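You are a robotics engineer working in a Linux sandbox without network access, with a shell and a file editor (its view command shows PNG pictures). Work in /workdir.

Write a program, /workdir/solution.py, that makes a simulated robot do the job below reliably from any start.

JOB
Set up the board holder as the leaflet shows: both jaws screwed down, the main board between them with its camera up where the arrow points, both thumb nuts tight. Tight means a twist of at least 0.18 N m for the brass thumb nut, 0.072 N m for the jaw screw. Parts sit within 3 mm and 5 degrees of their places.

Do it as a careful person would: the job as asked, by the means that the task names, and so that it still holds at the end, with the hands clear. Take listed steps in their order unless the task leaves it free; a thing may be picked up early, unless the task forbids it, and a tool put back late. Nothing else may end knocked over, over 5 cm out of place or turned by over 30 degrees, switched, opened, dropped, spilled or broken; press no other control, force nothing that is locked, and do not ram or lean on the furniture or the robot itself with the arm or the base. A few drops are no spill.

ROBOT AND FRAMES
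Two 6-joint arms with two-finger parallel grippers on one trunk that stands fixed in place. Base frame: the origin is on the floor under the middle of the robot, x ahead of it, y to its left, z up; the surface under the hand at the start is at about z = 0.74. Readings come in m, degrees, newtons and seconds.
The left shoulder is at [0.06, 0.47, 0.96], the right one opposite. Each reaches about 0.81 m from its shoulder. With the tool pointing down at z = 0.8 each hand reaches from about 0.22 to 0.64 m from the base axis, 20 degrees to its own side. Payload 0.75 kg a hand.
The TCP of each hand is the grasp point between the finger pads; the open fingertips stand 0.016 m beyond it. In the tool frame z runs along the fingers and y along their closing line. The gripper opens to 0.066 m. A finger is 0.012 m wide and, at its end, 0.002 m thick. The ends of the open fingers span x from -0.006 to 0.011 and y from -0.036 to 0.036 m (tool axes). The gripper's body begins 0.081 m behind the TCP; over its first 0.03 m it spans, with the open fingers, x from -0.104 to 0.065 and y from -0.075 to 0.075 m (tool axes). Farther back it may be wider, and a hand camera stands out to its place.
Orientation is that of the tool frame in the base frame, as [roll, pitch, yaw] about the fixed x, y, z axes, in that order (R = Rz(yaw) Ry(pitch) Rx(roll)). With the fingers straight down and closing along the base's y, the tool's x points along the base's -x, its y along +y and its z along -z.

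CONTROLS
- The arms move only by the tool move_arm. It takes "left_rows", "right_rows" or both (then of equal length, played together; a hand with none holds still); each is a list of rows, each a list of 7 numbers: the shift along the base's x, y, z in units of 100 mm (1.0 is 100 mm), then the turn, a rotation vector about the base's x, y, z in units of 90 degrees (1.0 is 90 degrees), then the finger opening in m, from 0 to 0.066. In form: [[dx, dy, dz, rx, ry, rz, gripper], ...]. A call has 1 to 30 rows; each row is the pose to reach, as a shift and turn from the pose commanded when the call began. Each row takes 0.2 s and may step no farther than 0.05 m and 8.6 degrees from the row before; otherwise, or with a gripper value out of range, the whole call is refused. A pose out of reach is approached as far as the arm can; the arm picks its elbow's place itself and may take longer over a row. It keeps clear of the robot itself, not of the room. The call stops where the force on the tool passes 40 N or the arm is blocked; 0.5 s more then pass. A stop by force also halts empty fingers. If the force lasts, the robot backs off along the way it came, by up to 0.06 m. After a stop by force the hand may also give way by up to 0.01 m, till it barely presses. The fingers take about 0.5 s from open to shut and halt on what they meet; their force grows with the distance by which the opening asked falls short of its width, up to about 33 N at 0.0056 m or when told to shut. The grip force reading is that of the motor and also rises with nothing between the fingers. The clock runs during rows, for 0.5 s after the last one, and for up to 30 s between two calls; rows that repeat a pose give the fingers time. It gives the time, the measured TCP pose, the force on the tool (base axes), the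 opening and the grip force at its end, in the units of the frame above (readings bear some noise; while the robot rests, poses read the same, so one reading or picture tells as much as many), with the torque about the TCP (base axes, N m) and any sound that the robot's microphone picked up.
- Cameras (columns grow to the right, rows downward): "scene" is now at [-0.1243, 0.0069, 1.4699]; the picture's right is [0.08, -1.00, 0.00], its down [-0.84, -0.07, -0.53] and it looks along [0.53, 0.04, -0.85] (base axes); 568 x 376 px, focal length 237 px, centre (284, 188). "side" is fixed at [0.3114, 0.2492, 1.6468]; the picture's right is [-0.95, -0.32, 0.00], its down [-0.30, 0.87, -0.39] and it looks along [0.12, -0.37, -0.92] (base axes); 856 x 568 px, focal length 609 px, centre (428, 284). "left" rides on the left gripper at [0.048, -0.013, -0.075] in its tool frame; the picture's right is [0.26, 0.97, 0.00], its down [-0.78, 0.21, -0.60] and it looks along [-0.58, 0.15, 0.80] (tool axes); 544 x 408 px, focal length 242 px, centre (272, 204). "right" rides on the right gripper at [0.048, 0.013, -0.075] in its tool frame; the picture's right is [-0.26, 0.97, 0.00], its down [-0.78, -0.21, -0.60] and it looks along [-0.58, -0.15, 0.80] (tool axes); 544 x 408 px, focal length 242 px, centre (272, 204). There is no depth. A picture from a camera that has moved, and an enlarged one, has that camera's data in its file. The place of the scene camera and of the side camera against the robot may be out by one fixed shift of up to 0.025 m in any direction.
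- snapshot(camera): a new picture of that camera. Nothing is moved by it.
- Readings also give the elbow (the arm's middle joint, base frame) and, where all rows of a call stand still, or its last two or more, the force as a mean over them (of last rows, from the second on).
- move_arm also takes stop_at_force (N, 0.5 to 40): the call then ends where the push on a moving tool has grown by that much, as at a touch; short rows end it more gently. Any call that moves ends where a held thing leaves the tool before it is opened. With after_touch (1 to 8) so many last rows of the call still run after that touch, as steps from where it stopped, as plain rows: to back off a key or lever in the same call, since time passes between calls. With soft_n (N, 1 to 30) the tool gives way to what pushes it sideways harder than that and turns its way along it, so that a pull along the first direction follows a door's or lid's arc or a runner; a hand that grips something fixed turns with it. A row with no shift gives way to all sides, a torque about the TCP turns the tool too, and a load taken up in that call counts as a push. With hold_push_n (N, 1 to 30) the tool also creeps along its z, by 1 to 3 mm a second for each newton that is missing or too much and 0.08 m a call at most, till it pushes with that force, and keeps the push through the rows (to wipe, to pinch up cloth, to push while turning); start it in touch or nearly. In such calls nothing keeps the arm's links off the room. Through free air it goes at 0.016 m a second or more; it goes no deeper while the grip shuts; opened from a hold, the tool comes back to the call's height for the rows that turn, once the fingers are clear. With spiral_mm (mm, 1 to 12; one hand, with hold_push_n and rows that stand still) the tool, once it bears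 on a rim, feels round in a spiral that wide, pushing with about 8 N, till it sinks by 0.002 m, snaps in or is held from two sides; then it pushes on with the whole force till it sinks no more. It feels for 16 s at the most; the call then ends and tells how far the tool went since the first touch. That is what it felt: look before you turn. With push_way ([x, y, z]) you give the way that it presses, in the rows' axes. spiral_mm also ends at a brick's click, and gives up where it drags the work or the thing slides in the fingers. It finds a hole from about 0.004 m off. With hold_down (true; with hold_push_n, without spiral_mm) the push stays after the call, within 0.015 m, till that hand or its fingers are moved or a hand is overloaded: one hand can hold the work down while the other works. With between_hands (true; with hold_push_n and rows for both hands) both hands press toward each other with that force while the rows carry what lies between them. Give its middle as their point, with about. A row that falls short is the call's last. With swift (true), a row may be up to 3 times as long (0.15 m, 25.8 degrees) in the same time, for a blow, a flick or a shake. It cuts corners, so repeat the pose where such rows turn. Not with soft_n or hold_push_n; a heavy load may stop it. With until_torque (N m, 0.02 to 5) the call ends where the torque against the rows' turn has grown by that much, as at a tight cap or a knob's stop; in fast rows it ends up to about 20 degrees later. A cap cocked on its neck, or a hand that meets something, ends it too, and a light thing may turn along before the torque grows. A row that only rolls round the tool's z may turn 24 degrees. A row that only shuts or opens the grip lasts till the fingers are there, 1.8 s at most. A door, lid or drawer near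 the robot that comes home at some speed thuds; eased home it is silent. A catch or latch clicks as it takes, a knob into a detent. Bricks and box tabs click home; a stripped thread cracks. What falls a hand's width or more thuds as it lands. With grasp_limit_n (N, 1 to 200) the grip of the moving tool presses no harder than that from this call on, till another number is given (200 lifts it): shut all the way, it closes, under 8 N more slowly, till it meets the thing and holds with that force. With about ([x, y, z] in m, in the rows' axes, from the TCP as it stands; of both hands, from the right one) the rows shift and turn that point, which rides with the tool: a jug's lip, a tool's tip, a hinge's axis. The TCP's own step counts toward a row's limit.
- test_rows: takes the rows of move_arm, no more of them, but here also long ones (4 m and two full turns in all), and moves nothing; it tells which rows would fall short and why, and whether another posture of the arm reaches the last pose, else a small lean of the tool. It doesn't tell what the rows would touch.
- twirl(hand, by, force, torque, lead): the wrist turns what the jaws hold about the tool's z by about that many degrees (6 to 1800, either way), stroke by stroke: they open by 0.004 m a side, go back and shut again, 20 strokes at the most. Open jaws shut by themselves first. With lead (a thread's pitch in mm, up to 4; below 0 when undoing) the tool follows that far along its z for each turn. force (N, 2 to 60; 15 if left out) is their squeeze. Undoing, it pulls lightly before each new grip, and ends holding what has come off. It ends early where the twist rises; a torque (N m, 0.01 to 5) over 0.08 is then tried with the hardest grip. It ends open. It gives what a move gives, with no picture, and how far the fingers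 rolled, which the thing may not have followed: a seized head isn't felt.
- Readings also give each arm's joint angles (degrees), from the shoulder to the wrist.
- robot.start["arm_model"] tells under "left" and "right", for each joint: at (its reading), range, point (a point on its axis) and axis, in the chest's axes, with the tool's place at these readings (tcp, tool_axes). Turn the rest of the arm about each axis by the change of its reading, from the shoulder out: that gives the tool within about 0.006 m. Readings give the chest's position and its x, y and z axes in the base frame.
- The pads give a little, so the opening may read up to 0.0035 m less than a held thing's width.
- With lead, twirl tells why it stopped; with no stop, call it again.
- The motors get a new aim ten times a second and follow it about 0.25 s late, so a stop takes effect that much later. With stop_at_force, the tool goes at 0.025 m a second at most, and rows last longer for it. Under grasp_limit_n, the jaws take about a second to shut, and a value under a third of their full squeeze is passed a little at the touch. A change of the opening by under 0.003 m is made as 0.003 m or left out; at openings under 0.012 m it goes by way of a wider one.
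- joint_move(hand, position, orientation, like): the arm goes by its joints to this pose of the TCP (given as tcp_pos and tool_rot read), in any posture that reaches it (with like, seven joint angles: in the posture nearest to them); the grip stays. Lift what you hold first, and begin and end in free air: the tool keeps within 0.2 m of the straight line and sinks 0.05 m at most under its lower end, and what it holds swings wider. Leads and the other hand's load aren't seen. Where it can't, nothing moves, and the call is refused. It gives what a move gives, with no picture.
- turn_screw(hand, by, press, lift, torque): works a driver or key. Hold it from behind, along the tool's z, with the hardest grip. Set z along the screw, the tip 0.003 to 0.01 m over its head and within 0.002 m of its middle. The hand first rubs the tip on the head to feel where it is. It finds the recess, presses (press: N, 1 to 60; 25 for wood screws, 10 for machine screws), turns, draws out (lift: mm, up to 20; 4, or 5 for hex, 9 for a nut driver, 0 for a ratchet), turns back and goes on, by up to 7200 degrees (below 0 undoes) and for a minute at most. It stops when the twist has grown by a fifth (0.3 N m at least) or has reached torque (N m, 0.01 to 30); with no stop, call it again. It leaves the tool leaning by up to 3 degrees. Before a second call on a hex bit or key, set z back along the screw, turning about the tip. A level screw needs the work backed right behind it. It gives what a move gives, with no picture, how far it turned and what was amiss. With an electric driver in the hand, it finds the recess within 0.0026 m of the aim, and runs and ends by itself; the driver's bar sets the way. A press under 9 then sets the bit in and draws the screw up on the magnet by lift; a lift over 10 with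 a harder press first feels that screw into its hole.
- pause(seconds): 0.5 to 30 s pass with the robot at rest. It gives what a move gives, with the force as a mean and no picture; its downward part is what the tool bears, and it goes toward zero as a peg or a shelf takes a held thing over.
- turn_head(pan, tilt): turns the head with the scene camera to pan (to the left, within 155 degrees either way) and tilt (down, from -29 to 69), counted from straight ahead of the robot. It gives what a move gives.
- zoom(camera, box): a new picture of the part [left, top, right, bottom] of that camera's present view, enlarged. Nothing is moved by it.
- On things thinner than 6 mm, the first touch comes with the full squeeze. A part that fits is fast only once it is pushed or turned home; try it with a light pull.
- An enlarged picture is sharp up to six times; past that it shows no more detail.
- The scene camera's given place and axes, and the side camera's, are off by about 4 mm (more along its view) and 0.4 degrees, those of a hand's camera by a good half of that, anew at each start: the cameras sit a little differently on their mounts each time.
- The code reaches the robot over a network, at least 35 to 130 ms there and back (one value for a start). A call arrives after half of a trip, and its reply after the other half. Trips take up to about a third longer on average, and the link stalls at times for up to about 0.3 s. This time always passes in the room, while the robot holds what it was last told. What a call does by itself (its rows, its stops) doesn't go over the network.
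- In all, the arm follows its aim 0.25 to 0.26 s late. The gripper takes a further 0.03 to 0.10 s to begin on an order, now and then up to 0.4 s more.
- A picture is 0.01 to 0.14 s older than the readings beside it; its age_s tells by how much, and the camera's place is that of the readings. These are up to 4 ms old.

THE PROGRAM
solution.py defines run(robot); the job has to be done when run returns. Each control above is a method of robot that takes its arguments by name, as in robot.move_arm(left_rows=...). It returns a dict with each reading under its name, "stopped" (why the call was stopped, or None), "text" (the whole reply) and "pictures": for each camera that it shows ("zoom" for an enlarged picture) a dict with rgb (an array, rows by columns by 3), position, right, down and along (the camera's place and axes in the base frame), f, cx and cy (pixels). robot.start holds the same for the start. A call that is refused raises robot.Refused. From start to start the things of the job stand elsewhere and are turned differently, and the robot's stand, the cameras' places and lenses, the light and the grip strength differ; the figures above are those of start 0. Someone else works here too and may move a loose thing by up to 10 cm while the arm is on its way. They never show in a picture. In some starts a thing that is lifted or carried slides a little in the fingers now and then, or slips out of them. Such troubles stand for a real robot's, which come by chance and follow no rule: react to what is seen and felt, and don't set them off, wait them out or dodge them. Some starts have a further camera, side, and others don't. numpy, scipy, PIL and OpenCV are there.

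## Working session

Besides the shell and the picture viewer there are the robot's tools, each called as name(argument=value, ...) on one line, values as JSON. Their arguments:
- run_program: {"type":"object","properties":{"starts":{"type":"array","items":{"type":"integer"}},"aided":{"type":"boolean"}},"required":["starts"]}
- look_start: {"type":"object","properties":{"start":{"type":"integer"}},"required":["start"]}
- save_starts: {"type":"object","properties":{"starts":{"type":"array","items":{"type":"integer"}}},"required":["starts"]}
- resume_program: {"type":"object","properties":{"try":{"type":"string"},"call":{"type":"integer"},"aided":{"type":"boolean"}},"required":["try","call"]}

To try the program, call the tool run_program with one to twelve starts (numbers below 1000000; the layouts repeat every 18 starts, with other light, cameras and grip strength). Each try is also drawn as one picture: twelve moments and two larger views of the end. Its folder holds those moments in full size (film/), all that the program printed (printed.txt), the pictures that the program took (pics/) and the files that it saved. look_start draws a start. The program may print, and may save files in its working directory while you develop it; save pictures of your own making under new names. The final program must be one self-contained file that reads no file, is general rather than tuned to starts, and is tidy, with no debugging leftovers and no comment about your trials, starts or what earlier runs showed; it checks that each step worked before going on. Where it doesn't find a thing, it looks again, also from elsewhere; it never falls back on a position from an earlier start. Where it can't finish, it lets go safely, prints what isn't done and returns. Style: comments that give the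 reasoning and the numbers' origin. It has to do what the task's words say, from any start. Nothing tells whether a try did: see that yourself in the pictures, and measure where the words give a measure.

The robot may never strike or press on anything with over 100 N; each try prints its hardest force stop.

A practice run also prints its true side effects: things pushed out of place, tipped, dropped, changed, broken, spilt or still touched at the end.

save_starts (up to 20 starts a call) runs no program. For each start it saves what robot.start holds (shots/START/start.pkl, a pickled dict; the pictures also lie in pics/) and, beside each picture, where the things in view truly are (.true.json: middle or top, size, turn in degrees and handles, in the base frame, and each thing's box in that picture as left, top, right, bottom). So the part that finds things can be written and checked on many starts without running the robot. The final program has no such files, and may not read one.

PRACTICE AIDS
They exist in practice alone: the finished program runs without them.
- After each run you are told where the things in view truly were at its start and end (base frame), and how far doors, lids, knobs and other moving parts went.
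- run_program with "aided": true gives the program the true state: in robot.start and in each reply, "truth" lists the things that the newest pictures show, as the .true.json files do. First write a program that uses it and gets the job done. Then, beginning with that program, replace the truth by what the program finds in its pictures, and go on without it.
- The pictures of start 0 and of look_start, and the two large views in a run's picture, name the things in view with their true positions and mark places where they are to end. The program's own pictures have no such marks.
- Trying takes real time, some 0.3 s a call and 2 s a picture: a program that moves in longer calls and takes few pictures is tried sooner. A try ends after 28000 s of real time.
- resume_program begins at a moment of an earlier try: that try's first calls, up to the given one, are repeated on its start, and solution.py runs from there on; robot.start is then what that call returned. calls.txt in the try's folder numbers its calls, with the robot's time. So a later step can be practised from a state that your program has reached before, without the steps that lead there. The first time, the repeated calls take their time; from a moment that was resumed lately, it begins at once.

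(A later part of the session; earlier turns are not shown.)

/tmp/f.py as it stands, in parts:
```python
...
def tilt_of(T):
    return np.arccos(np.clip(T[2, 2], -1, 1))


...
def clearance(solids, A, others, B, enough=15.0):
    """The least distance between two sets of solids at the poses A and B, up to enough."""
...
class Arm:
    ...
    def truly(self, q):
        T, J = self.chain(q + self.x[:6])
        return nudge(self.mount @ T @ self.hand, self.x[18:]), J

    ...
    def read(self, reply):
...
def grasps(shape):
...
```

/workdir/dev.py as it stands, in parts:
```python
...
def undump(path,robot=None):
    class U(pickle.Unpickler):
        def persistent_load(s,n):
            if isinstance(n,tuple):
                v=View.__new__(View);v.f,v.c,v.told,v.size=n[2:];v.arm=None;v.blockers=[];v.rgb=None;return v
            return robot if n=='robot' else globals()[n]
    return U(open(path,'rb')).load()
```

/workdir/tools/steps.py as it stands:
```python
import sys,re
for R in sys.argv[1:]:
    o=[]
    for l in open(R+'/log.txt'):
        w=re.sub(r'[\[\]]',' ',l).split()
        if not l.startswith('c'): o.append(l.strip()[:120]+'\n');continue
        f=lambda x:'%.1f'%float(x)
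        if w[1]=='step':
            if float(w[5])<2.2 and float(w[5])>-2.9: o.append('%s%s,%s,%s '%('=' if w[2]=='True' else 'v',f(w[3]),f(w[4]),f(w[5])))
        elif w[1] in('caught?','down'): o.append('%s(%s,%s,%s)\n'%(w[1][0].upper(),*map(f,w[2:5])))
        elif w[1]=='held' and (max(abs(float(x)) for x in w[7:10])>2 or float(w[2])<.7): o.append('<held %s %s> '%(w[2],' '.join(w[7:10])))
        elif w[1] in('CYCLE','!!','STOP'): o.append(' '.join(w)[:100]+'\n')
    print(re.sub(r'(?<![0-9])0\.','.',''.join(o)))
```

```bash
cd /workdir; ls runs/105_start18/*.pkl; cat > /tmp/t2.py <<'E'
exec(open('/workdir/dev.py').read())
import glob
job,*_=undump(sorted(glob.glob('runs/105_start18/ck115*_mount.pkl'))[0]);A={a.side:a for a in job.arms}
M={m[0]:m for m in map(json.loads,open('runs/105_start18/moves.txt'))}
for c in (966,967,1080,1081):
    m=M[c];print(c,m[1],m[4],'q0',m[6],'goal',m[9],'q',m[11])
arm=A['right'];m=M[1081];hold=inv(grasps(DRIVER)[0].pose)
s,e=rad(m[6]),rad(m[9])
for t in np.linspace(0,1,11):
    T=arm.truly(s+t*(e-s))[0]@hold
    print(round(t,1),T[:3,3].round(),round(deg(tilt_of(T))),round(min(clearance(DRIVER.solids,T,x.shape.solids,x.pose,40) for x in job.things if x.shape is not DRIVER),1))
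E
python /tmp/t2.py
```

```text
runs/105_start18/ck1035_mount.pkl
runs/105_start18/ck1035_put.pkl
runs/105_start18/ck1155_mount.pkl
runs/105_start18/ck1155_put.pkl
runs/105_start18/ck1197_put.pkl
runs/105_start18/ck931_mount.pkl
966 left 2 q0 [20.53, 28.375, 127.621, 64.816, 48.008, 37.324] goal [20.569, 21.947, 128.131, 59.767, 50.09, 44.842] q [20.835, 22.015, 127.952, 59.883, 49.953, 44.867]
967 left 20 q0 [20.835, 22.015, 127.952, 59.883, 49.953, 44.867] goal [56.602, 49.21, 57.928, -45.303, 66.088, 87.911] q [56.08, 49.471, 60.009, -45.005, 64.18, 87.882]
1080 right 2 q0 [63.908, 43.161, 90.575, -50.798, 60.921, -53.657] goal [63.908, 39.471, 90.844, -49.503, 63.111, -56.586] q [63.904, 39.461, 90.75, -49.443, 63.066, -56.831]
1081 right 15 q0 [63.904, 39.461, 90.75, -49.443, 63.066, -56.831] goal [27.829, 44.622, 66.201, 39.487, 68.55, -86.475] q [28.087, 45.269, 66.006, 38.832, 68.392, -85.628]
0.0 [ 446. -156.  808.] 83 40
0.1 [ 444. -175.  791.] 77 30.8
0.2 [ 439. -187.  775.] 69 20.4
0.3 [ 434. -193.  761.] 62 9.4
0.4 [ 429. -192.  751.] 54 2.9
0.5 [ 426. -185.  746.] 47 1.2
0.6 [ 427. -174.  745.] 38 6.8
0.7 [ 433. -160.  749.] 30 15.7
0.8 [ 444. -144.  759.] 22 10.1
0.9 [ 460. -129.  775.] 14 8.6
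1.0 [ 481. -115.  796.] 7 22.6
```

```bash
cd /workdir && ls && wc -l src/* && cat hook.py && cat resume.txt steps.txt; cat build.py; cat tools/sum.sh
```

```text
__pycache__
build.py
dev.py
final.py
hook.py
pics
resume.txt
runs
shots
solution.py
src
start0
steps.txt
tools
xl.py
   141 src/a_geom.py
   246 src/b_edges.py
   153 src/c_parts.py
   247 src/d_arm.py
   116 src/e_bench.py
   301 src/f_survey.py
   291 src/g_plan.py
   521 src/h_hands.py
   220 src/i_job.py
  2236 total
"""development logging and checkpoints around the source parts"""
exec(open('/workdir/dev.py').read())
import traceback
_n=[0];_log=open('log.txt','w');_t0=time.time();_calls=[0,0.0]
def _fmt(w):
    if isinstance(w,np.ndarray) and w.shape==(6,): w=w*[1,1,1,57.3,57.3,57.3]
    if isinstance(w,np.ndarray): return '['+' '.join('%.2f'%x if abs(w).max()<.9 else '%.1f'%x for x in w.ravel())+']'
    if isinstance(w,(float,np.floating)): return '%.2f'%w
    if isinstance(w,(list,tuple)): return '('+' '.join(map(_fmt,w))+')'
    return str(w)[:300]
def _note(self,*words,view=None,things=()):
    if words[0]=='survey': words=('survey',' '.join('%s(%d,%d,%d)'%(n[-3:],*p) for n,p in words[1]))
    line=' '.join(map(_fmt,words))
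    if view is not None:
        _n[0]+=1;line+=' #%d'%_n[0]
        im=draw(view,[(t.shape,inv(view.camera)@p,self.hiders(view,t)) for t,p in things],text='%d %s'%(_n[0],words[0]))
        Image.fromarray(im).save('d%03d.jpg'%_n[0],quality=88)
    _log.write('c%d %s\n'%(_calls[0],line));_log.flush()
Planner.note=_note
_call=Bench.call
def call(self,control,**a):
    r=_call(self,control,**a);_calls[0]+=1;_calls[1]=r.get('clock',_calls[1]);globals()['LAST']=r
    if r.get('stopped') and 'torque' not in r['stopped']: _note(self,'STOP',r['stopped'])
    if 'truth' in r: globals()['TRUTH']=r['truth']
    return r
Bench.call=call
_reg=Bench.register
def register(self,view,span=0):
    old=view.arm.pose;g=_reg(self,view,span);self.note('reg',view.arm.side[0],g,gap(view.arm.pose,old),HL(view.arm.pose),**({} if g else dict(view=view,things=[(self.holder,self.holder.pose)])));return g
Bench.register=register
def _save(self,name,args):
    dump('ck%d_%s.pkl'%(_calls[0],name),(self,name,args,_calls[0]),self.robot)
def _wrap(name):
    f=getattr(Job,name)
    def g(self,*a,**k):
        self.note('==',name,*[x.side if isinstance(x,Arm) else x.shape.name if isinstance(x,Thing) else x.name if isinstance(x,Shape) else HL(a[1].pose@x.pose) if isinstance(x,Grasp) else x.pose[:3,3] if isinstance(x,Seat) else x for x in a],'t=%d/%d'%(_calls[1],time.time()-_t0))
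        if name in('mount','put','tighten'): _save(self,name,a)
        try: return f(self,*a,**k)
        except Trouble as e: self.note('!!',name,e);raise
    setattr(Job,name,g)
for _m in('mount','pick','put','tighten','calibrate','sits','scan'): _wrap(_m)
_run=run
def run(robot):
    try:
        if robot.start.get('clock',1)==0: _run(robot)
        else:
            path=open('/workdir/resume.txt').read().strip()
            job,name,args,_calls[0]=undump(path,robot)
            if not hasattr(job,'upset'):
                job.upset=False;job.origins=getattr(job,'origins',{});job.doubts=[];job.mishaps=[]
                for a in job.arms: a.force=a.torque=np.zeros(3)
                if job.todo and job.todo[0][0] is BOARD and not job.origins: job.todo=STEPS[4:]
            if os.path.exists('/workdir/steps.txt'): job.todo=[s for s in job.todo if s[0].name in open('/workdir/steps.txt').read()]
            if os.path.exists('/workdir/probe.py'):
                exec(open('/workdir/probe.py').read(),globals());probe(job,*args)
            else:
                if name=='tighten': job.tighten(*args);job.todo.pop(0)
                job.finish()
    except BaseException: s=traceback.format_exc();_log.write(s);print(s[-350:])
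    _log.write('end t=%d/%d\n'%(_calls[1],time.time()-_t0));_log.flush()
_drive=Arm.drive;_moves=open('moves.txt','w')
def drive(self,angles,grips=None,pressing=False,**o):
    q0,g0,l0=self.q,self.goal,self.lag
    r=_drive(self,angles,grips,pressing,**o)
    _moves.write(json.dumps([_calls[0],self.side,bool(pressing),bool(r['stopped']),len(angles),bool(self.held)]+[np.round(deg(v),3).tolist() for v in(q0,g0,l0,self.goal,self.lag,self.q,self.play(self.q))]+[self.twist,self.torque.tolist(),self.force.tolist()])+'\n');_moves.flush()
    return r
Arm.drive=drive
def probe_truth():
    return ' '.join('%s' %t['yaw'] for t in globals().get('TRUTH',[]) if 'screw' in t['name'] and 'driver' not in t['name'])
if os.path.exists('/workdir/steps.py'): exec(open('/workdir/steps.py').read())
/workdir/runs/070_start18/ck931_mount.pkl
driver
"""concatenates src into one file without the logging calls"""
import glob,re,sys
s=''.join(open(f).read().strip('\n')+'\n\n\n' for f in sorted(glob.glob('/workdir/src/[a-y]_*.py'))).rstrip('\n')+'\n'
s=s.replace('''
    def note(self, *words, **more):
        pass
''','')
s=''.join(l for l in s.splitlines(True) if not re.match(r'\s*(self\.|hands\.|self\.hands\.)note\(',l) and not l.rstrip().endswith('#dbg'))
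assert 'note(' not in s
compile(s,'solution','exec');open(sys.argv[1] if len(sys.argv)>1 else '/workdir/final.py','w').write(s);print(len(s.splitlines()),'lines')
#!/bin/bash
# compact view of a run's log
for R in "$@"; do echo "## $R"; python3 - $R/log.txt <<'P'
import sys,re
out=[];n=c=0;cr=[];sl=0
for l in open(sys.argv[1]):
    w=l.split()
    if not l.startswith('c') or len(w)<2: out.append(l.strip()[:150]+'\n');continue
    k=w[1]
    if k=='==':
        if n: out.append('run%d care%d %s '%(n,c,' '.join(cr)));n=c=0;cr=[]
        if w[2]=='mount': out.append('\n%s %s: '%(w[0],' '.join(w[3:])))
        elif w[2]=='pick': out.append('pick %s %s%s '%(w[3][0],w[-3],w[-2]))
        elif w[2]=='put': out.append('put%s '%('' if float(w[-2].strip(']'))>745 else '-mat'));sl=0
        elif w[2]=='scan': out.append('scan ')
    elif k=='plan': out.append('p%.0f '%float(w[2]))
    elif k=='sweep': out.append('sweep %s%s '%(w[3][0],re.sub(r'\.0','',' '.join(w[4:]))))
    elif k=='stop': sl+=1
    elif k=='caught?': out.append('c')
    elif k=='down': out.append('d%s '%w[-2].strip(']'))
    elif k=='stroke':
        n+=w[2]=='False';c+=w[2]=='True'
        if 'torque' in l and w[2]=='False': cr.append('T%d'%float(w[3]))
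        elif float(w[3])==0: cr.append('x')
    elif k=='twist': cr.append('t'+w[2].replace('0.','.'))
    elif k=='cross': cr.append(w[2].replace('0.','.'))
    elif k=='reg' and w[3]=='False': out.append('REGFAIL%s '%w[-1])
    elif k in('!!','STOP'): out.append('<<%s>> '%l.strip()[:110])
    elif k in('held','gauge','spot') and float(w[2])<.72: out.append('%s%s%s '%(k,w[2],w[-1]))
if n: out.insert(-1,'run%d care%d %s '%(n,c,' '.join(cr)))
print(''.join(out).strip())
P
done
```

```bash
cd /workdir && cat src/i_job.py
```

```text
# ----------------------------------------------------------------------------------------------
# The job, in the leaflet's order
# ----------------------------------------------------------------------------------------------

# Each step is a part and the end of the holder that it goes to: 1 where the arrow points, or -1.
# The driver goes to each screw and then back to where it lay.
STEPS = [(JAW, -1), (JAW, 1), (SCREW, 1), (SCREW, -1), (DRIVER, -1), (DRIVER, 1), (DRIVER, 0),
         (BOARD, 0), (NUT, -1), (NUT, 1)]
GAZES = [(0, 52), (-14, 46), (14, 58), (0, 40)]   # the head's pan and tilt, in degrees


class Job(Hands):
    def __init__(self, robot):
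        super().__init__(robot)
        self.todo, self.upset = list(STEPS), False

    def look_round(self, shape):
        """The loose parts of a shape. It looks with the head first, then with each hand's camera."""
        def found():
            return [thing for thing in self.loose if thing.shape is shape and self.trusted(thing)]

        for arm in self.arms:
            self.park(arm)
        for gaze in GAZES:
            chart = self.overview(*gaze)
            if self.holder is None and self.find_holder(chart):
                chart = self.overview(*gaze)
            if self.holder and (self.leaflet or self.find_leaflet(chart)):
                for jaw in self.fitted[:2] if shape is SCREW and SCREW in self.before else ():
                    self.peek(jaw)
                self.survey(chart, shape)
                if shape in self.before:
                    self.search(chart, shape, fallen=True)
                self.note("survey", [(thing.shape.name, thing.middle.round()) for thing in self.loose])
                if found():
                    return found()
        if not self.leaflet:
            raise Trouble("the holder and its leaflet aren't in view")
        for arm in self.arms:
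            self.ready(arm)
            for y in (200, 0, -130):
                self.scan(arm, shape, self.holder.pose[:3, 3] + (0, arm.sign * y, 0))
                if found():
                    return found()
        self.doubts = []
        raise Trouble("no loose %s is to be had" % shape.name)

    def peek(self, jaw):
        """Looks whether a screw stands in a jaw's hole: one that slips out right over it drops back in."""
        def blue(*circle):
            return np.median(tints(view.colour(view.pixel(carry(seen.pose, ring(*circle)))[None]))[..., BLUE])

        hole = self.hole(jaw).pose
        if any(thing.base is jaw for thing in self.fitted):
            return
        view = self.picture(None, hole[:3, 3], 150)
        seen = self.match(view, jaw, (4, 4, 1), (*LEVEL, 0.02))
        if seen.good and blue(HOLE_X - JAW_X, 0, SHANK + HEAD - 1, 2) > 0.5 * blue(5, 0, JAW_HIGH, 8):
            self.loose = [thing for thing in self.loose if thing.base is not jaw]   # no head hides the jaw's top
        elif seen.good and not self.screw_in(jaw):
            screw, there = Thing(SCREW, hole, jaw), seen.place @ inv(jaw.pose) @ hole
            if self.recognise(view, screw, [lifted(there, z) for z in (0, 2, 4)], (0.6, 0.6, 1.0), 0.02).share > 0.6:
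                self.loose.append(screw)

    def scan(self, arm, shape, point):
        """Searches the mat round a point from above, where the head can't see behind the holder."""
        poses = self.outlooks(arm, point, 230, rad([0, 40, -40, 80, -80]))
        if poses:
            self.travel(arm, poses[0], OPEN)
            chart = Chart(self.picture(arm))
            for thing in self.things:
                chart.cover(thing, 1)
            for kind in (BLOCK, SCREW) if shape is SCREW else (shape,):
                self.search(chart, kind)
            if shape is not SCREW:
                self.search(chart, shape, fallen=True)

    def seat(self, shape, end):
        H = self.holder.pose
        if shape is JAW:
            return Seat(JAW, H @ flat(end * JAW_X, 0, PLATE, np.pi * (end < 0)), self.holder,
                        STUD_TOP - PLATE, (STUD_X - JAW_X, 0, 0))
        if shape is SCREW:
            return self.hole(max(self.fitted[:2], key=lambda jaw: end * (inv(H) @ jaw.pose)[0, 3]))
        if shape is DRIVER and end:
            screw = max(self.fitted[2:4], key=lambda screw: end * (inv(H) @ screw.pose)[0, 3])
            return Seat(DRIVER, shift(*screw.pose[:2, 3], TABLE + DECK + HEAD), screw)
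        if shape is DRIVER:
            return Seat(DRIVER, self.origins[DRIVER])
        if shape is BOARD:
            return Seat(BOARD, H @ shift(z=DECK), self.holder, BRACKET)
        return Seat(NUT, H @ shift(end * STUD_X, 0, NUT_START), self.holder, STUD_TOP - NUT_START)

    def sits(self, arm, thing, seat):
        """Looks whether the part that was let go sits as it should. If it lies askew, it stays a
        loose part, to be taken again; if it isn't there, it has to be searched for."""
        shape = thing.shape
        due = flat(*seat.pose[:3, 3], yaw_of(thing.pose)) if shape in (SCREW, NUT) else seat.pose
        # Sideways and upward in mm, and tilt in degrees. A jaw on a rail tilts by 3.8 degrees and a
        # board on a bracket by 2.3; the jaw's screw hole has to lie over the plate's.
        aside, high, tilt = {JAW: (1.1, 1.6, 2.2), BOARD: (2.5, 1.2, 1.9), NUT: (1.6, 3.5, 7), SCREW: (1.8, 6, 8)}[shape]
        point = (HOLE_X - JAW_X, 0, 0) if shape is JAW else (0, 0, 0)
        for again in range(3):
            if again:   # from higher up, more of the holder shows
                self.check(arm, arm.go(lifted(arm.pose, 20)))
            seen = self.gauge(arm, thing, due, 1.5 + again, 0.04)
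            if seen.good:
                thing.pose, thing.base = seen.place, seat.guide
                off = carry(seen.place, point) - carry(due, point)
                if norm(off[:2]) < aside and off[2] < high and deg(tilt_of(seen.place)) < tilt:
                    thing.pose = flat(*seen.place[:2, 3], due[2, 3], yaw_of(seen.place)) if shape is JAW else due
                    return
        raise Trouble("it sits askew" if thing.base else "it isn't to be seen in its place")

    def fetch(self, things, seat):
        """Takes one of these loose parts. Tells the arm, and the seat or halt that it can take it to."""
        shape, mounted = things[0].shape, [thing for thing in things if self.mounted(thing)]
        if mounted or shape is not SCREW:   # the one that is on the holder already, or on the seat's side
            things = [max(mounted or things, key=lambda thing: thing.pose[1, 3] * (seat.pose - self.holder.pose)[1, 3])]
        for _ in range(6):   # what a hand's camera finds may call for another plan
            thing, arm, grasp, alias, to = self.plan(things, seat)
            if arm.held:
                return arm, to
            thing.pose = aliases(shape, thing.pose)[alias]
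            if not arm.calibrated:
                self.calibrate(arm)
            elif self.approach(arm, thing, grasp):
                self.before.setdefault(shape, self.chart)
                if not self.pick(arm, thing, grasp) and to.guide:
                    raise Trouble("it doesn't sit in the fingers as it should")
                return arm, to
        raise Trouble("no plan for it holds")

    def leg(self, shape, seat):
        """Takes a loose part to the seat and returns it, or only to a halt if no hand reaches both."""
        held = [arm.held for arm in self.arms if arm.held]
        things = held or self.look_round(shape)
        if shape is DRIVER and not seat.guide and not held:   # it is back if seen within half of the task's bounds
            thing = things[0]
            if norm(thing.middle - carry(seat.pose, shape.solids[0].middle)) < 25 and (
                    thing.pose[:3, 2] @ seat.pose[:3, 2] > np.cos(rad(15))):
                return thing
        arm, to = self.fetch(things, seat)
        thing = arm.held
        if shape is DRIVER and to.guide:
            return Driving(self, arm, to).tighten()
        self.put(arm, to)
        self.let_go(arm)
        if to.guide:
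            self.sits(arm, thing, to)
        if to is seat and to.guide:
            self.loose.remove(thing)
            self.fitted.append(thing)
            return thing

    def recover(self):
        """Lays down on the mat whatever a hand holds, and gets the hands clear."""
        for arm in self.arms:
            if not arm.parked:
                arm.ease()
            if arm.held:
                halts = [halt for halt in self.halts(arm.held) if not halt.guide]
                self.put(arm, min(halts, key=lambda halt: halt.cost + self.way_in(arm, halt)[0]))
                self.let_go(arm)
            elif arm.grip == 0:
                self.let_go(arm)
            self.rise(arm)

    def persist(self, what, step, tries):
        """Repeats a step, clearing up after each mishap, till it gives a result or keeps failing alike."""
        troubles, self.mishaps, self.doubts = [], [], []
        while tries and not (len(troubles) > 5 and len(set(troubles[-6:])) == 1):
            tries -= 1
            try:
                if self.upset:
                    self.recover()
                self.upset, result = False, step()
                if result:
                    return result
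            except Trouble as trouble:
                self.upset = True
                troubles.append(str(trouble))
                self.mishaps += [(arm, arm.pose) for arm in self.arms if not arm.parked]
                print("The %s: %s." % (what, trouble))
        raise Trouble("the %s can't be done" % what)

    def tighten(self, thing):
        Turning(self, thing).tighten()
        return True

    def mount(self, shape, end):
        thing = self.persist(shape.name, lambda: self.leg(shape, self.seat(shape, end)), 14)
        if shape in (SCREW, NUT):
            self.persist(shape.name, lambda: self.tighten(thing), 3)

    def finish(self):
        try:
            if self.leaflet is None:
                self.persist("first look", lambda: self.look_round(JAW), 2)
            while self.todo:
                self.mount(*self.todo[0])
                self.todo.pop(0)
        except Trouble as trouble:
            print("Giving up, as %s. Not done: %s." % (trouble, ", ".join(shape.name for shape, _ in self.todo)))
        for arm in self.arms:
            try:
                self.persist("clearing away", lambda: self.park(arm) or True, 3)
            except Trouble:
                print("The %s arm isn't parked." % arm.side)

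    def work(self):
        for arm in self.arms:
            self.find_fingers(arm, arm.lens, (24, 12, 6, 3, 2))
        self.finish()


def run(robot):
    Job(robot).work()
```

```bash
cd /workdir && cat src/h_hands.py | head -330
```

```text
# ----------------------------------------------------------------------------------------------
# Handling: taking a part, setting it into its seat, and turning it
# ----------------------------------------------------------------------------------------------

LEVEL = (0.006, 0.006)   # radians by which a part that stands flat may seem to tilt


class Hands(Planner):
    def check(self, arm, reply=None):
        if arm.held and arm.width < arm.gripped - min(4, arm.gripped / 2):
            arm.held = None
            raise Trouble("it slipped out of the fingers")
        if reply and reply["stopped"]:
            raise Trouble("the %s arm was stopped: %s" % (arm.side, reply["stopped"]))

    def rise(self, arm):
        """Straight up to the carrying height, or by the shoulder alone at the end of the reach."""
        low = min([lowest(gripper(round(arm.width)), arm.pose)]
                  + [lowest(thing.shape.solids, thing.pose) for thing in [arm.held] if thing])
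        lack = TABLE + CARRY - low
        if lack > 8 and arm.outline(lifted(arm.pose, lack)) is not None:
            self.check(arm, arm.go(lifted(arm.pose, lack / 4), lifted(arm.pose, lack)))
        elif lack > 8:
            self.check(arm, arm.drive([arm.q - np.eye(6)[1] * lack / 700 * k for k in (0.3, 1)]))

    def travel(self, arm, T, grip=None):
        """Over to T, coming down on it from the carrying height."""
        for other in self.arms:
            if other is not arm:
                self.park(other)
        self.rise(arm)
        low = min([lowest(gripper(round(arm.width)), T)]
                  + [lowest(thing.shape.solids, T @ arm.hold) for thing in [arm.held] if thing])
        over = lifted(T, max(0.0, TABLE + CARRY - low))
        over = over if arm.outline(over) is not None else lifted(T, max(0.0, TABLE + STUD_TOP + 5 - low))
        arm.parked = False
        self.check(arm, arm.drive(self.route(arm, over) + [arm.joints(P) for P in between(over, T, 20)], grip))

    def park(self, arm):
        """Beside the mat, out of the head's view and of the other arm's way."""
        if not arm.parked:
            self.rise(arm)
            self.check(arm, arm.drive(self.route(arm, frame(posture(0, 0), (300, arm.sign * 400, 980)))))
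            arm.parked = True

    def find_fingers(self, arm, view, reach):
        """The fingers' outline tells where the hand's camera truly sits against them."""
        view.blockers, tool = [], inv(arm.eye)
        seen = fit(view, fingers_shape(arm.width), tool, reach, (tool, spread(2.5, rad(0.3))))
        self.note("eye", seen.share, gap(inv(seen.pose), arm.eye)[:3])
        if seen.share > 0.85:
            arm.eye = inv(seen.pose)

    def outlooks(self, arm, point, distance, swings):
        """Poses from which the hand's camera sees a point, one for each swing round it that is in reach."""
        bearing, probe, found = np.arctan2(*(point - arm.shoulder)[1::-1]), Thing(HOLDER, None), []
        for swing in swings:
            # The fingers hide the middle of the picture, so the point is put a little under it.
            axes = [posture(bearing + swing, lean) for lean in rad([10, 20, 30, 40])]
            poses = [frame(R, point - R @ (arm.eye[:3, 3] + distance * unit([-0.42, arm.sign * 0.08, 0.9]))) for R in axes]
            costs = [self.effort(arm, T, OPEN, probe) + 99 * (self.room(shift(25) @ T, OPEN)[1] < 19) for T in poses]
            found += [poses[np.argmin(costs)]] * bool(min(costs) < 20)
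        return found

    def calibrate(self, arm):
        """Looks at the holder from three sides, from so far off that no error can bring a knock."""
        good = 0
        for T in self.outlooks(arm, carry(self.holder.pose, UP * PLATE), 220, rad([0, 35, -35, 70, -70])):
            if good < 3:
                self.travel(arm, T, OPEN)
                good += self.register(self.picture(arm), 15 if good else 60)
        if not good:
            raise Trouble("the %s hand's camera doesn't make out the holder" % arm.side)
        arm.calibrated = True

    def spot(self, arm, thing, mm):
        """Finds a loose part in the hand's picture, within so many mm of where it should be."""
        mounted = self.mounted(thing)
        base = thing if mounted else thing.base or thing   # a screw in its block is found by the block
        if mounted:
            self.register(self.picture(arm))
            mm = 1.0 if thing.base in self.fitted else mm
        if base.shape is SCREW and tilt_of(base.pose) < 1:   # it stands in a jaw's hole
            seen = self.gauge(arm, base, base.pose, (0.6, 0.6, 1.0), 0.02, False)
        else:
            view = self.picture(arm, thing.middle, 2 * base.shape.radius + 4 * mm + 20)
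            tilt = (0.06, 0.06) if base.shape is BOARD or mounted else LEVEL
            if base.shape is SCREW:
                seen = self.silhouette(view, base, 2 * mm + 3)
                seen.place = max(aliases(SCREW, seen.place), key=lambda pose: np.trace(inv(pose) @ base.pose))
            else:
                seen = self.match(view, base, (mm, mm, mm if mounted else min(mm, 1.5)), (*tilt, mm / 60), 4 * mm * (mm > 3))
        self.note("spot", seen.share, gap(seen.place, base.pose), view=seen.view, things=[(base, seen.place)])
        if seen.good:
            self.relocate(base, seen.place)
        if not seen.good or base is not thing and self.match(seen.view, thing, 0.4, (0.03, 0.03, 0.001)).share < 0.5:
            self.doubts.append(thing.middle)
            if not (mounted and seen.share > 0.35):   # a poor fit, yet something is there
                thing.base = None
            raise Trouble("it isn't where it was")

    def inspect(self, arm, view):
        """Finds how the part sits in the fingers. It can slide and swing between the pads; the driver's
        tapered handle can also skew and roll, and its black flanks don't show against the fingers."""
        thing, driver = arm.held, arm.held.shape is DRIVER
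        if driver:
            pads = frame(thing.pose[:3, :3], carry(arm.pose, TIP - UP * 12))
            loose, swings, skews = ((2, 1, 2), (0.1, 0.1, 0.15)), range(-16, 17, 8), range(-8, 9, 4)
        else:
            pads = arm.pose @ shift(*TIP - UP * 2)
            loose, swings, skews = ((1.5, 0.4, 1.5), (0.02, 0.06, 0.03)), range(-36, 37, 9), (0,)
        seen = self.match(view, thing, *loose, axes=pads)
        if seen.share < (0.7 if driver else 0.8):
            slides = [frame(exp(rad([skew, swing, 0])), (x, 0, z)) for swing in swings for skew in skews
                      for x, z in ((0, 0), (4, 0), (-4, 0), (0, 4))]
            seen = self.recognise(view, thing, [pads @ slide @ inv(pads) @ thing.pose for slide in slides], *loose, pads)
            # A dark screw shows poorly between the black fingers; it helps if it is just where it should be.
            off = gap(seen.place, thing.pose)
            seen.good |= seen.share > 0.56 and seen.count > 20 and (driver or norm(off[:3]) < 2.5 and norm(off[3:]) < rad(5))
        self.note("held", seen.share, seen.count, gap(seen.place, thing.pose), view=view, things=[(thing, seen.place)])
        if seen.good:   # the driver's roll doesn't matter: the blades find the recess and the mat rights the handle
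            arm.hold = inv(arm.pose) @ seen.place @ flat(0, 0, 0, -driver * yaw_of(inv(thing.pose) @ seen.place))
            arm.update()
        return seen.good

    def close_up(self, arm):
        return self.picture(arm, arm.held.middle, 3 * arm.held.shape.radius + 20)

    def lower(self, arm, point, goal, depth, slack, expected=1.0):
        """Feels down with a point of the tool, which is to meet the goal within the slack, till it
        is so deep under it (True) or is held up (False). Each step that it doesn't follow adds
        about 1.4 N. Higher than a touch is expected, the shoulder's play is the likelier cause."""
        def off():
            return carry(arm.pose, point) - goal

        idle = astray = 0
        while off()[2] > -depth:
            high = off()[2]
            miss = off()[:2] - arm.levers(point)[1] * max(high, 0)
            wait = norm(miss) > slack + 0.3 * max(0, high - 1.5) and high > -1.2
            if idle > (2 if high < expected else 6) or wait and astray > 3 and high < expected:
                return False
            wait &= astray <= 3
            aside = -0.6 * miss / max(1.0, norm(miss) / (1.5 if high < expected else 5)) * (norm(miss) > 0.7 * slack)
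            self.check(arm, arm.step(point, -1.3 * (not wait), aside))
            self.note("  step", wait, miss, high)
            astray = astray + 1 if wait else 0
            idle = 0 if high - off()[2] > 0.4 else idle + (not wait)
        return True

    def back_off(self, arm, point, height):
        """Takes the push away and lifts a point of the tool to this height."""
        for count in range(6):
            lack = height - carry(arm.pose, point)[2]
            if lack > 1:
                if not count:
                    arm.ease()
                self.check(arm, arm.step(point, min(lack, 5)))

    def approach(self, arm, thing, grasp):
        """Hovers over a part and looks at it and its close neighbours. Tells whether the plan holds."""
        planned = thing.pose @ grasp.pose
        self.travel(arm, lifted(planned, 45), grasp.opening)
        self.spot(arm, thing, 6)
        for other in self.loose:
            if other not in (thing, thing.base) and not other.base and clearance(
                    other.shape.solids, other.pose, thing.shape.solids, thing.pose) < 15:
                seen = self.match(self.picture(arm), other, (4, 4, 1.5), (*LEVEL, 0.07))
                self.note("neighbour", seen.share, gap(seen.place, other.pose))
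                self.relocate(other, seen.place if seen.good else other.pose)
        T = thing.pose @ grasp.pose
        return norm(gap(T, planned)[3:]) < rad(12) and self.effort(arm, T, grasp.opening, thing) < np.inf

    def pick(self, arm, thing, grasp):
        """Takes a part and lifts it. Tells whether it could be seen how it sits in the fingers."""
        def at(z):
            return lifted(thing.pose @ grasp.pose, z)

        self.check(arm, arm.go(at(30), at(15)))
        self.spot(arm, thing, 1.5)
        self.check(arm, arm.go(at(9)))
        goal = carry(at(0), TIP)
        if thing.shape is BOARD or thing.shape is SCREW and tilt_of(thing.pose) > 1:   # so low that the tips have to touch down
            self.lower(arm, TIP, goal, 0.8, 1.0)
        else:
            self.lower(arm, TIP, goal, -0.6, 1.0, -1)
            self.back_off(arm, TIP, goal[2] - 1.5)
        if carry(arm.pose, TIP)[2] > goal[2] + 4:
            raise Trouble("the fingers don't get down to it")
        miss = inv(arm.pose) @ at(0)
        arm.pinch(0)
        self.note("grip", gap(miss, np.eye(4)), arm.width, arm.squeeze)
        if not -4 < arm.width - grasp.width < 2.5:
            arm.pinch(grasp.opening)
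            raise Trouble("the fingers didn't get hold of it")
        self.origins.setdefault(thing.shape, thing.pose)
        # Closing centres the part between the pads and squares it up to them.
        arm.held, arm.gripped, arm.opening, thing.base = thing, arm.width, grasp.opening, None
        arm.hold = shift(*(carry(miss, TIP) - TIP) * (1, 0, 1)) @ inv(grasp.pose)
        arm.update()
        self.check(arm, arm.go(*(lifted(arm.pose, z) for z in (3, 7, 12, 18, 25, 34))))
        if self.inspect(arm, self.close_up(arm)):
            return True
        self.rise(arm)   # against another background
        return self.inspect(arm, self.close_up(arm))

    def let_go(self, arm):
        arm.ease()
        arm.pinch(arm.opening)
        arm.held = None
        arm.go(lifted(arm.pose, 6), lifted(arm.pose, 25))

    def put(self, arm, seat):
        """Sets the held part into its seat; it stays in the fingers. The joints jitter by about
        1 mm, more than the holes' clearance, so the part is touched down and slid till it drops in."""
        thing = arm.held
        _, chosen, pose = self.way_in(arm, seat)
        mouth = carry(pose, seat.point) + UP * seat.entry

        def at(*heights):
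            cost, _, pose = self.way_in(arm, seat, [chosen])
            if cost == np.inf:
                raise Trouble("it can't be set down as it sits in the fingers")
            return [shift(*(mouth - carry(pose, seat.point) + UP * z)) @ pose @ inv(arm.hold) for z in heights]

        def off():
            return carry(thing.pose, seat.point) - mouth

        def height():
            return off()[2]

        def look(anew=False):
            if anew or thing.shape is not SCREW:
                self.register(self.picture(arm))
            view = self.picture(arm, mouth + UP * 9, 70) if thing.shape is SCREW else self.close_up(arm)
            self.inspect(arm, view)
            if seat.guide.shape is JAW:   # the hole is the jaw's, and the jaw can shift on its stud
                seen = self.match(view, seat.guide, 0.7, (*LEVEL, 0.02))
                self.note("guide", seen.share, gap(seen.place, seat.guide.pose))
                mouth[:] = carry(seen.place if seen.good else seat.guide.pose, (HOLE_X - JAW_X, 0, JAW_HIGH))

        def point():
            return carry(arm.hold, seat.point)

        def sink(around):
            """Down the stud or the hole, centred anew wherever it sticks. A screw that hasn't gone in
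            by its own width would topple when let go."""
            mouth[:] += around
            for again in range(3):
                if height() > 10 - seat.entry + seat.slack or again:
                    arm.ease()
                    self.check(arm, arm.go(*at(*np.arange(height() - 1, 6 - seat.entry, -5),
                                               min(height() - 0.5, seat.slack + 4 - seat.entry))))
                self.lower(arm, point(), mouth, seat.entry - seat.slack + 2.5 * (not seat.slack), 1.0, 2 - seat.entry)
                self.note("down", off(), seat.entry)
                if height() < seat.slack + 2 - seat.entry:
                    return True
            return thing.shape is not SCREW

        self.travel(arm, *at(20))
        if seat.guide is None:
            self.check(arm, arm.go(*at(12, 6)))
            self.lower(arm, point(), mouth, 8, 5, 2.5)
            return
        look(True)
        self.check(arm, arm.go(*at(14, 9)))
        caught = min(2.8, seat.entry - 1.5)   # deeper than any chamfer or error of sight
        slack = 0.6 if thing.shape is SCREW else 0.9
        for attempt in range(12):
            look(attempt % 3 == 0)
            if norm(gap(*at(0), arm.pose)[3:]) > rad(3):   # it has swung between the pads
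                self.check(arm, arm.go(*at(14, 12, 9)))
                look(True)
            # Where the first tries miss, the sight may be out: the later ones spiral round the mouth.
            around = exp(UP * 2.4 * attempt)[0] * slack * np.sqrt(max(0, attempt - 2))
            self.lower(arm, point(), mouth + around, caught, slack)
            self.note("stop", off())
            look()
            self.note("caught?", off())
            if height() < -1:
                self.lower(arm, point(), mouth + around, caught, slack)
            if height() < -caught and sink(around):
                return
            self.back_off(arm, point(), mouth[2] + 6)
        raise Trouble("it doesn't go in")

    def gauge(self, arm, thing, pose, mm, turn, anew=True):
        """Looks at a part on the holder that should be at about this pose."""
        if anew:
            self.register(self.picture(arm))
        view = self.picture(arm, carry(pose, thing.shape.solids[0].middle), 3 * thing.shape.radius + 20)
        guesses = [lifted(pose, z) for z in (0, -1.5, 1.5, 3, 5, 8)]
        # A short search as well, since a wide one can be drawn off by the rails' bright edges.
        seen = max((self.recognise(view, thing, guesses, np.minimum(mm, most), turn) for most in (0.7, 9)), key=Fit.worth)
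        self.note("gauge", seen.share, gap(seen.place, pose), view=view, things=[(thing, seen.place)])
        return seen

    def idle_twists(self, arm, poses):
        """The twist that the wrist reads at each step of a turn through free air. It is the joints'
        friction, which changes smoothly along the way and reaches 0.3 N m where the hand leans far."""
        twists = []
        for T in poses:
            self.check(arm, arm.follow([T]))
            twists.append(arm.twist)
        self.note("idle", np.array(twists))
        return np.convolve(np.pad(twists, 2, "reflect"), np.array([1, 2, 3, 2, 1]) / 9, "valid")

    def ready(self, arm):
        if not arm.calibrated:
            self.calibrate(arm)


class Turning:
    """Runs a screw or a thumb nut down its thread by strokes of the fingers, and tightens the nut."""

    def __init__(self, hands, thing):
        self.hands, self.thing, self.nut = hands, thing, thing.shape is NUT
        self.pitch, self.width, self.opening = (1.0, 2 * NUT_R, 39) if self.nut else (0.8, 2 * HEAD_R, 21)   # M6, M5
        self.home, self.axis = TABLE + DECK + (0.4 if self.nut else -SHANK), shift(*thing.pose[:2, 3])
        self.arm, self.lean, self.first, self.last = hands.sweep(thing, *self.span(self.home), self.opening)
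        self.angles = np.linspace(0, self.first - self.last, int(deg(self.first - self.last) / 7.5) + 2)[1:]
        self.idle = None

    @property
    def left(self):
        """How far it still has to go down."""
        return self.thing.pose[2, 3] - self.home
```

```bash
cd /workdir && cat src/h_hands.py | tail -n +331
```

```text
    def span(self, z):
        """From the fingertips' height up to the top of what they hold, for the part at z."""
        if self.nut:
            return z + 7, z + NUT_HIGH
        return max(z + SHANK - 2.5, TABLE + DECK + 0.2), z + SHANK + HEAD

    def at(self, heading, z=0.0):
        return shift(z=z) @ self.axis @ pinch_pose(0, 0, *self.span(self.thing.pose[2, 3]), heading, self.lean)

    def measure(self, anew=True):
        seen = self.hands.gauge(self.arm, self.thing, self.thing.pose, (0.25, 0.25, 1.0), (0.01, 0.01, 0.001), anew)
        if seen.good:
            self.thing.pose = lifted(self.axis, max(self.home, seen.place[2, 3]))
        return seen

    def holds(self):
        """The pads give by 1.2 to 1.8 mm on a good hold."""
        return -2.0 < self.arm.width - self.width < 0.5

    def swing(self, poses):
        """Turns till the twist grows by a little over the task's, and tells whether it did."""
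        return "torque" in (self.arm.follow(poses, pressing=True, until_torque=0.23)["stopped"] or "")

    def slip(self, poses):
        """Turns all the way, however the pads slip."""
        return not self.arm.follow(poses, pressing=True)["stopped"]

    def wrench(self, poses):
        """Turns step by step, reading the twist at rest, and tells whether it passed the task's 0.18 N m
        by more than the reading's noise (0.035). It goes on to 0.33 if the pads hold that."""
        most = 0.0
        for pose, idle in zip(poses, self.idle):
            if most < 0.33 and self.slip([pose]):
                most = max(most, self.arm.twist - idle)
        self.hands.note("twist", most)
        return most > 0.22

    def stroke(self, turn, slack):
        """One grip and turn. Tells how far the fingers went with a good hold, and what the turn found."""
        hands, arm, first = self.hands, self.arm, self.first
        goal, touching = carry(self.at(first), TIP), not self.nut and self.left < 2.2
        floor = goal[2] - 1 - self.nut * min(self.left, 3)   # any lower, the fingers would foul a jaw's brackets
        for _ in range(3):   # the shoulder may overshoot either way
            # Once little of the screw's head is left to hold, the tips go down on the jaw.
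            hands.lower(arm, TIP, goal, *((-0.6, slack) if touching else (-1.0, slack, -1)))
            hands.back_off(arm, TIP, floor)
            if carry(arm.pose, TIP)[2] < goal[2] + 2.5:
                break
        miss = carry(inv(flat(*carry(self.at(first), TIP), first)), carry(arm.pose, TIP))   #dbg
        arm.pinch(0)
        # It follows the thread, 1 mm ahead, which keeps a light push on it.
        before = arm.pose
        found = self.holds() and turn([self.at(first - a, -1 - self.pitch * a / 2 / np.pi) for a in self.angles])
        turned, held = wrap(yaw_of(before @ inv(arm.pose)) - 1.5) + 1.5, self.holds()
        hands.note("stroke", turn == self.wrench or slack < 1, deg(turned), miss, arm.width, arm.twist, found and turn != self.slip and "torque")
        self.thing.pose = lifted(self.thing.pose, -min(self.left, self.pitch * turned / 2 / np.pi))
        arm.ease()
        arm.pinch(self.opening)
        self.swing_back(turned)
        return turned * held, found and held

    def swing_back(self, turned):
        headings = np.linspace(self.first - turned, self.first, int(abs(deg(turned)) / 7.5) + 2)
        self.hands.check(self.arm, self.arm.follow([self.at(heading, 4.5 + self.nut) for heading in headings]))

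    def run_down(self):
        """Long strokes, with a look about once a turn, till it is seen or felt to be down. They end
        well short of the nut's seat, since a stop on torque comes up to 20 degrees late."""
        since, lowest_yet, idle, enough = 0.0, self.left, 0, 1.3 if self.nut else 0.1
        for _ in range(90):
            if self.left < enough and self.nut:
                return
            turned, stopped = self.stroke(*((self.swing, 2.2) if self.nut else (self.slip, 1.3)))
            stopped &= self.nut
            since += turned
            if since > rad(300) or stopped or not turned or self.left < enough:
                if self.measure().good and self.left < enough + min(0.3 + 0.4 * stopped + 0.2 * idle, 1.1):
                    return
                idle = 0 if self.left < lowest_yet - 0.3 else idle + 1
                since, lowest_yet = 0.0, lowest_yet if idle else self.left
                if idle > 7:
                    break
        raise Trouble("it doesn't run down its thread")

    def make_tight(self):
        """The pads slip on the knurl till they meet a rib, one in 30 degrees; then the wrist feels
        the twist. It has to be felt in three strokes."""
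        firm, self.idle = 0, self.hands.idle_twists(self.arm, [self.at(self.first - a, 5.5) for a in self.angles])
        self.swing_back(self.angles[-1])
        for _ in range(24):
            firm += self.stroke(self.wrench, 2.0)[1]
            if firm == 3:
                return
        raise Trouble("it can't be felt to be tight")

    def snug(self):
        """A further turn takes the screw to its seat, where the pads slip; the rest is the driver's work."""
        turned = 0.0
        for _ in range(7):
            if turned < 2 * np.pi:
                turned += self.stroke(self.slip, 1.0)[0]

    def tighten(self):
        self.hands.ready(self.arm)
        self.arm.opening = self.opening
        for heading in (self.last, self.first):   # looks from both ends set the arm's model right
            self.hands.travel(self.arm, self.at(heading, 22), self.opening)
            self.measure()
        self.arm.go(self.at(self.first, 10), self.at(self.first, 6))
        self.run_down()
        self.make_tight() if self.nut else self.snug()
        self.arm.go(lifted(self.arm.pose, 6), lifted(self.arm.pose, 22))
        if self.measure().good and self.left > 1.3:
            raise Trouble("it is stuck short of its seat")


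class Driving:
    """Tightens a screw with the driver that a hand holds, by swinging the hand round the driver's axis."""

    def __init__(self, hands, arm, seat):
        self.hands, self.arm, self.mouth = hands, arm, seat.pose[:3, 3]
        cost, self.axis, first, last = hands.stance(arm, arm.held, arm.hold, seat)
        if cost == np.inf:
            raise Trouble("the arm can't swing it round the screw")
        self.headings = np.arange(first, last - 0.01, -rad(5))
        self.heading, self.idle, self.excess = self.headings[-1], None, 0.0
        hands.note("stance", cost, deg(tilt_of(self.axis)), deg(wrap(first)), deg(wrap(last)))

    @property
    def tip(self):
        return self.arm.hold[:3, 3]

    def at(self, heading, z):
        return lifted(self.axis, z) @ flat(0, 0, 0, heading) @ inv(self.arm.hold)

    def look(self):
        """Tells how far beside the recess the tip is seen. Its distance from the camera is the least
        sure, so that is counted where the line of sight to it passes 1.5 mm under the head's top."""
        hands, arm = self.hands, self.arm
        hands.register(hands.picture(arm))
        view = hands.picture(arm, carry(arm.held.pose, UP * 25), 110)
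        hands.inspect(arm, view)
        hands.note("tip", arm.held.pose[:3, 3] - self.mouth, self.tip)
        return norm(cast(view.camera[:3, 3], arm.held.pose[None, :3, 3], self.mouth[2] - 1.5) - self.mouth[:2])

    def enter(self, attempt):
        """Sets the tip into the recess, a funnel that takes it from 2 mm off."""
        self.hands.check(self.arm, self.arm.go(*(self.at(self.headings[0], z) for z in (9, 7))))
        self.look()
        around = exp(UP * 2.4 * attempt)[0] * np.sqrt(max(0, attempt - 1))
        passed = self.hands.lower(self.arm, self.tip, self.mouth + around, 4.5, 0.8)
        return self.look() < 2 and not passed

    def stroke(self):
        """Turns step by step, pressing with 8 N, and tells whether the screw got tight. Its twist grows
        by 0.05 N m a step. What that has over 0.17, more than friction and noise can feign, is summed;
        so it ends at about 0.35 N m, or after some more steps if the handle slips earlier."""
        arm = self.arm

        def aim(heading, press):
            q = arm.joints(self.at(heading, -2.5))
            return q + arm.lead(q, self.tip, -press * self.axis[:3, 2])

        self.hands.check(arm, arm.drive([aim(self.heading, press) for press in (4, 6, 8)], pressing=True))
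        for self.heading, idle in zip(self.headings[1:], self.idle):
            self.hands.check(arm, arm.drive([aim(self.heading, 8)], pressing=True))
            self.excess += max(0.0, arm.twist - idle - 0.17)
            self.hands.note("  turn", round(deg(wrap(self.heading))), arm.twist - idle, arm.force, arm.held.pose[:3, 3] - self.mouth, arm.q * 0 + np.r_[deg(arm.q - arm.joints(self.at(self.heading, -2.5)))[:3], (arm.q - arm.joints(self.at(self.heading, -2.5)))[3:]], globals().get('probe_truth', str)())
            if self.excess > 0.4:
                return self.look() < 2.5
        return False

    def swing_back(self):
        self.hands.check(self.arm, self.arm.follow([self.at(h, 12) for h in self.headings[::-1] if h >= self.heading]))
        self.heading = self.headings[0]

    def tighten(self):
        hands, arm, misses = self.hands, self.arm, 0
        hands.travel(arm, self.at(self.headings[0], 26))
        self.look()   # looks from both ends set the arm's model right
        hands.check(arm, arm.go(self.at(self.headings[0], 12)))
        self.idle = hands.idle_twists(arm, [self.at(heading, 12) for heading in self.headings[1:]])
        self.look()
        for _ in range(16):
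            self.swing_back()
            misses = 0 if self.enter(misses) else misses + 1
            tight = not misses and self.stroke()
            hands.back_off(arm, self.tip, self.mouth[2] + 5)
            if tight:
                return True
        raise Trouble("the screw can't be felt to be tight")
```

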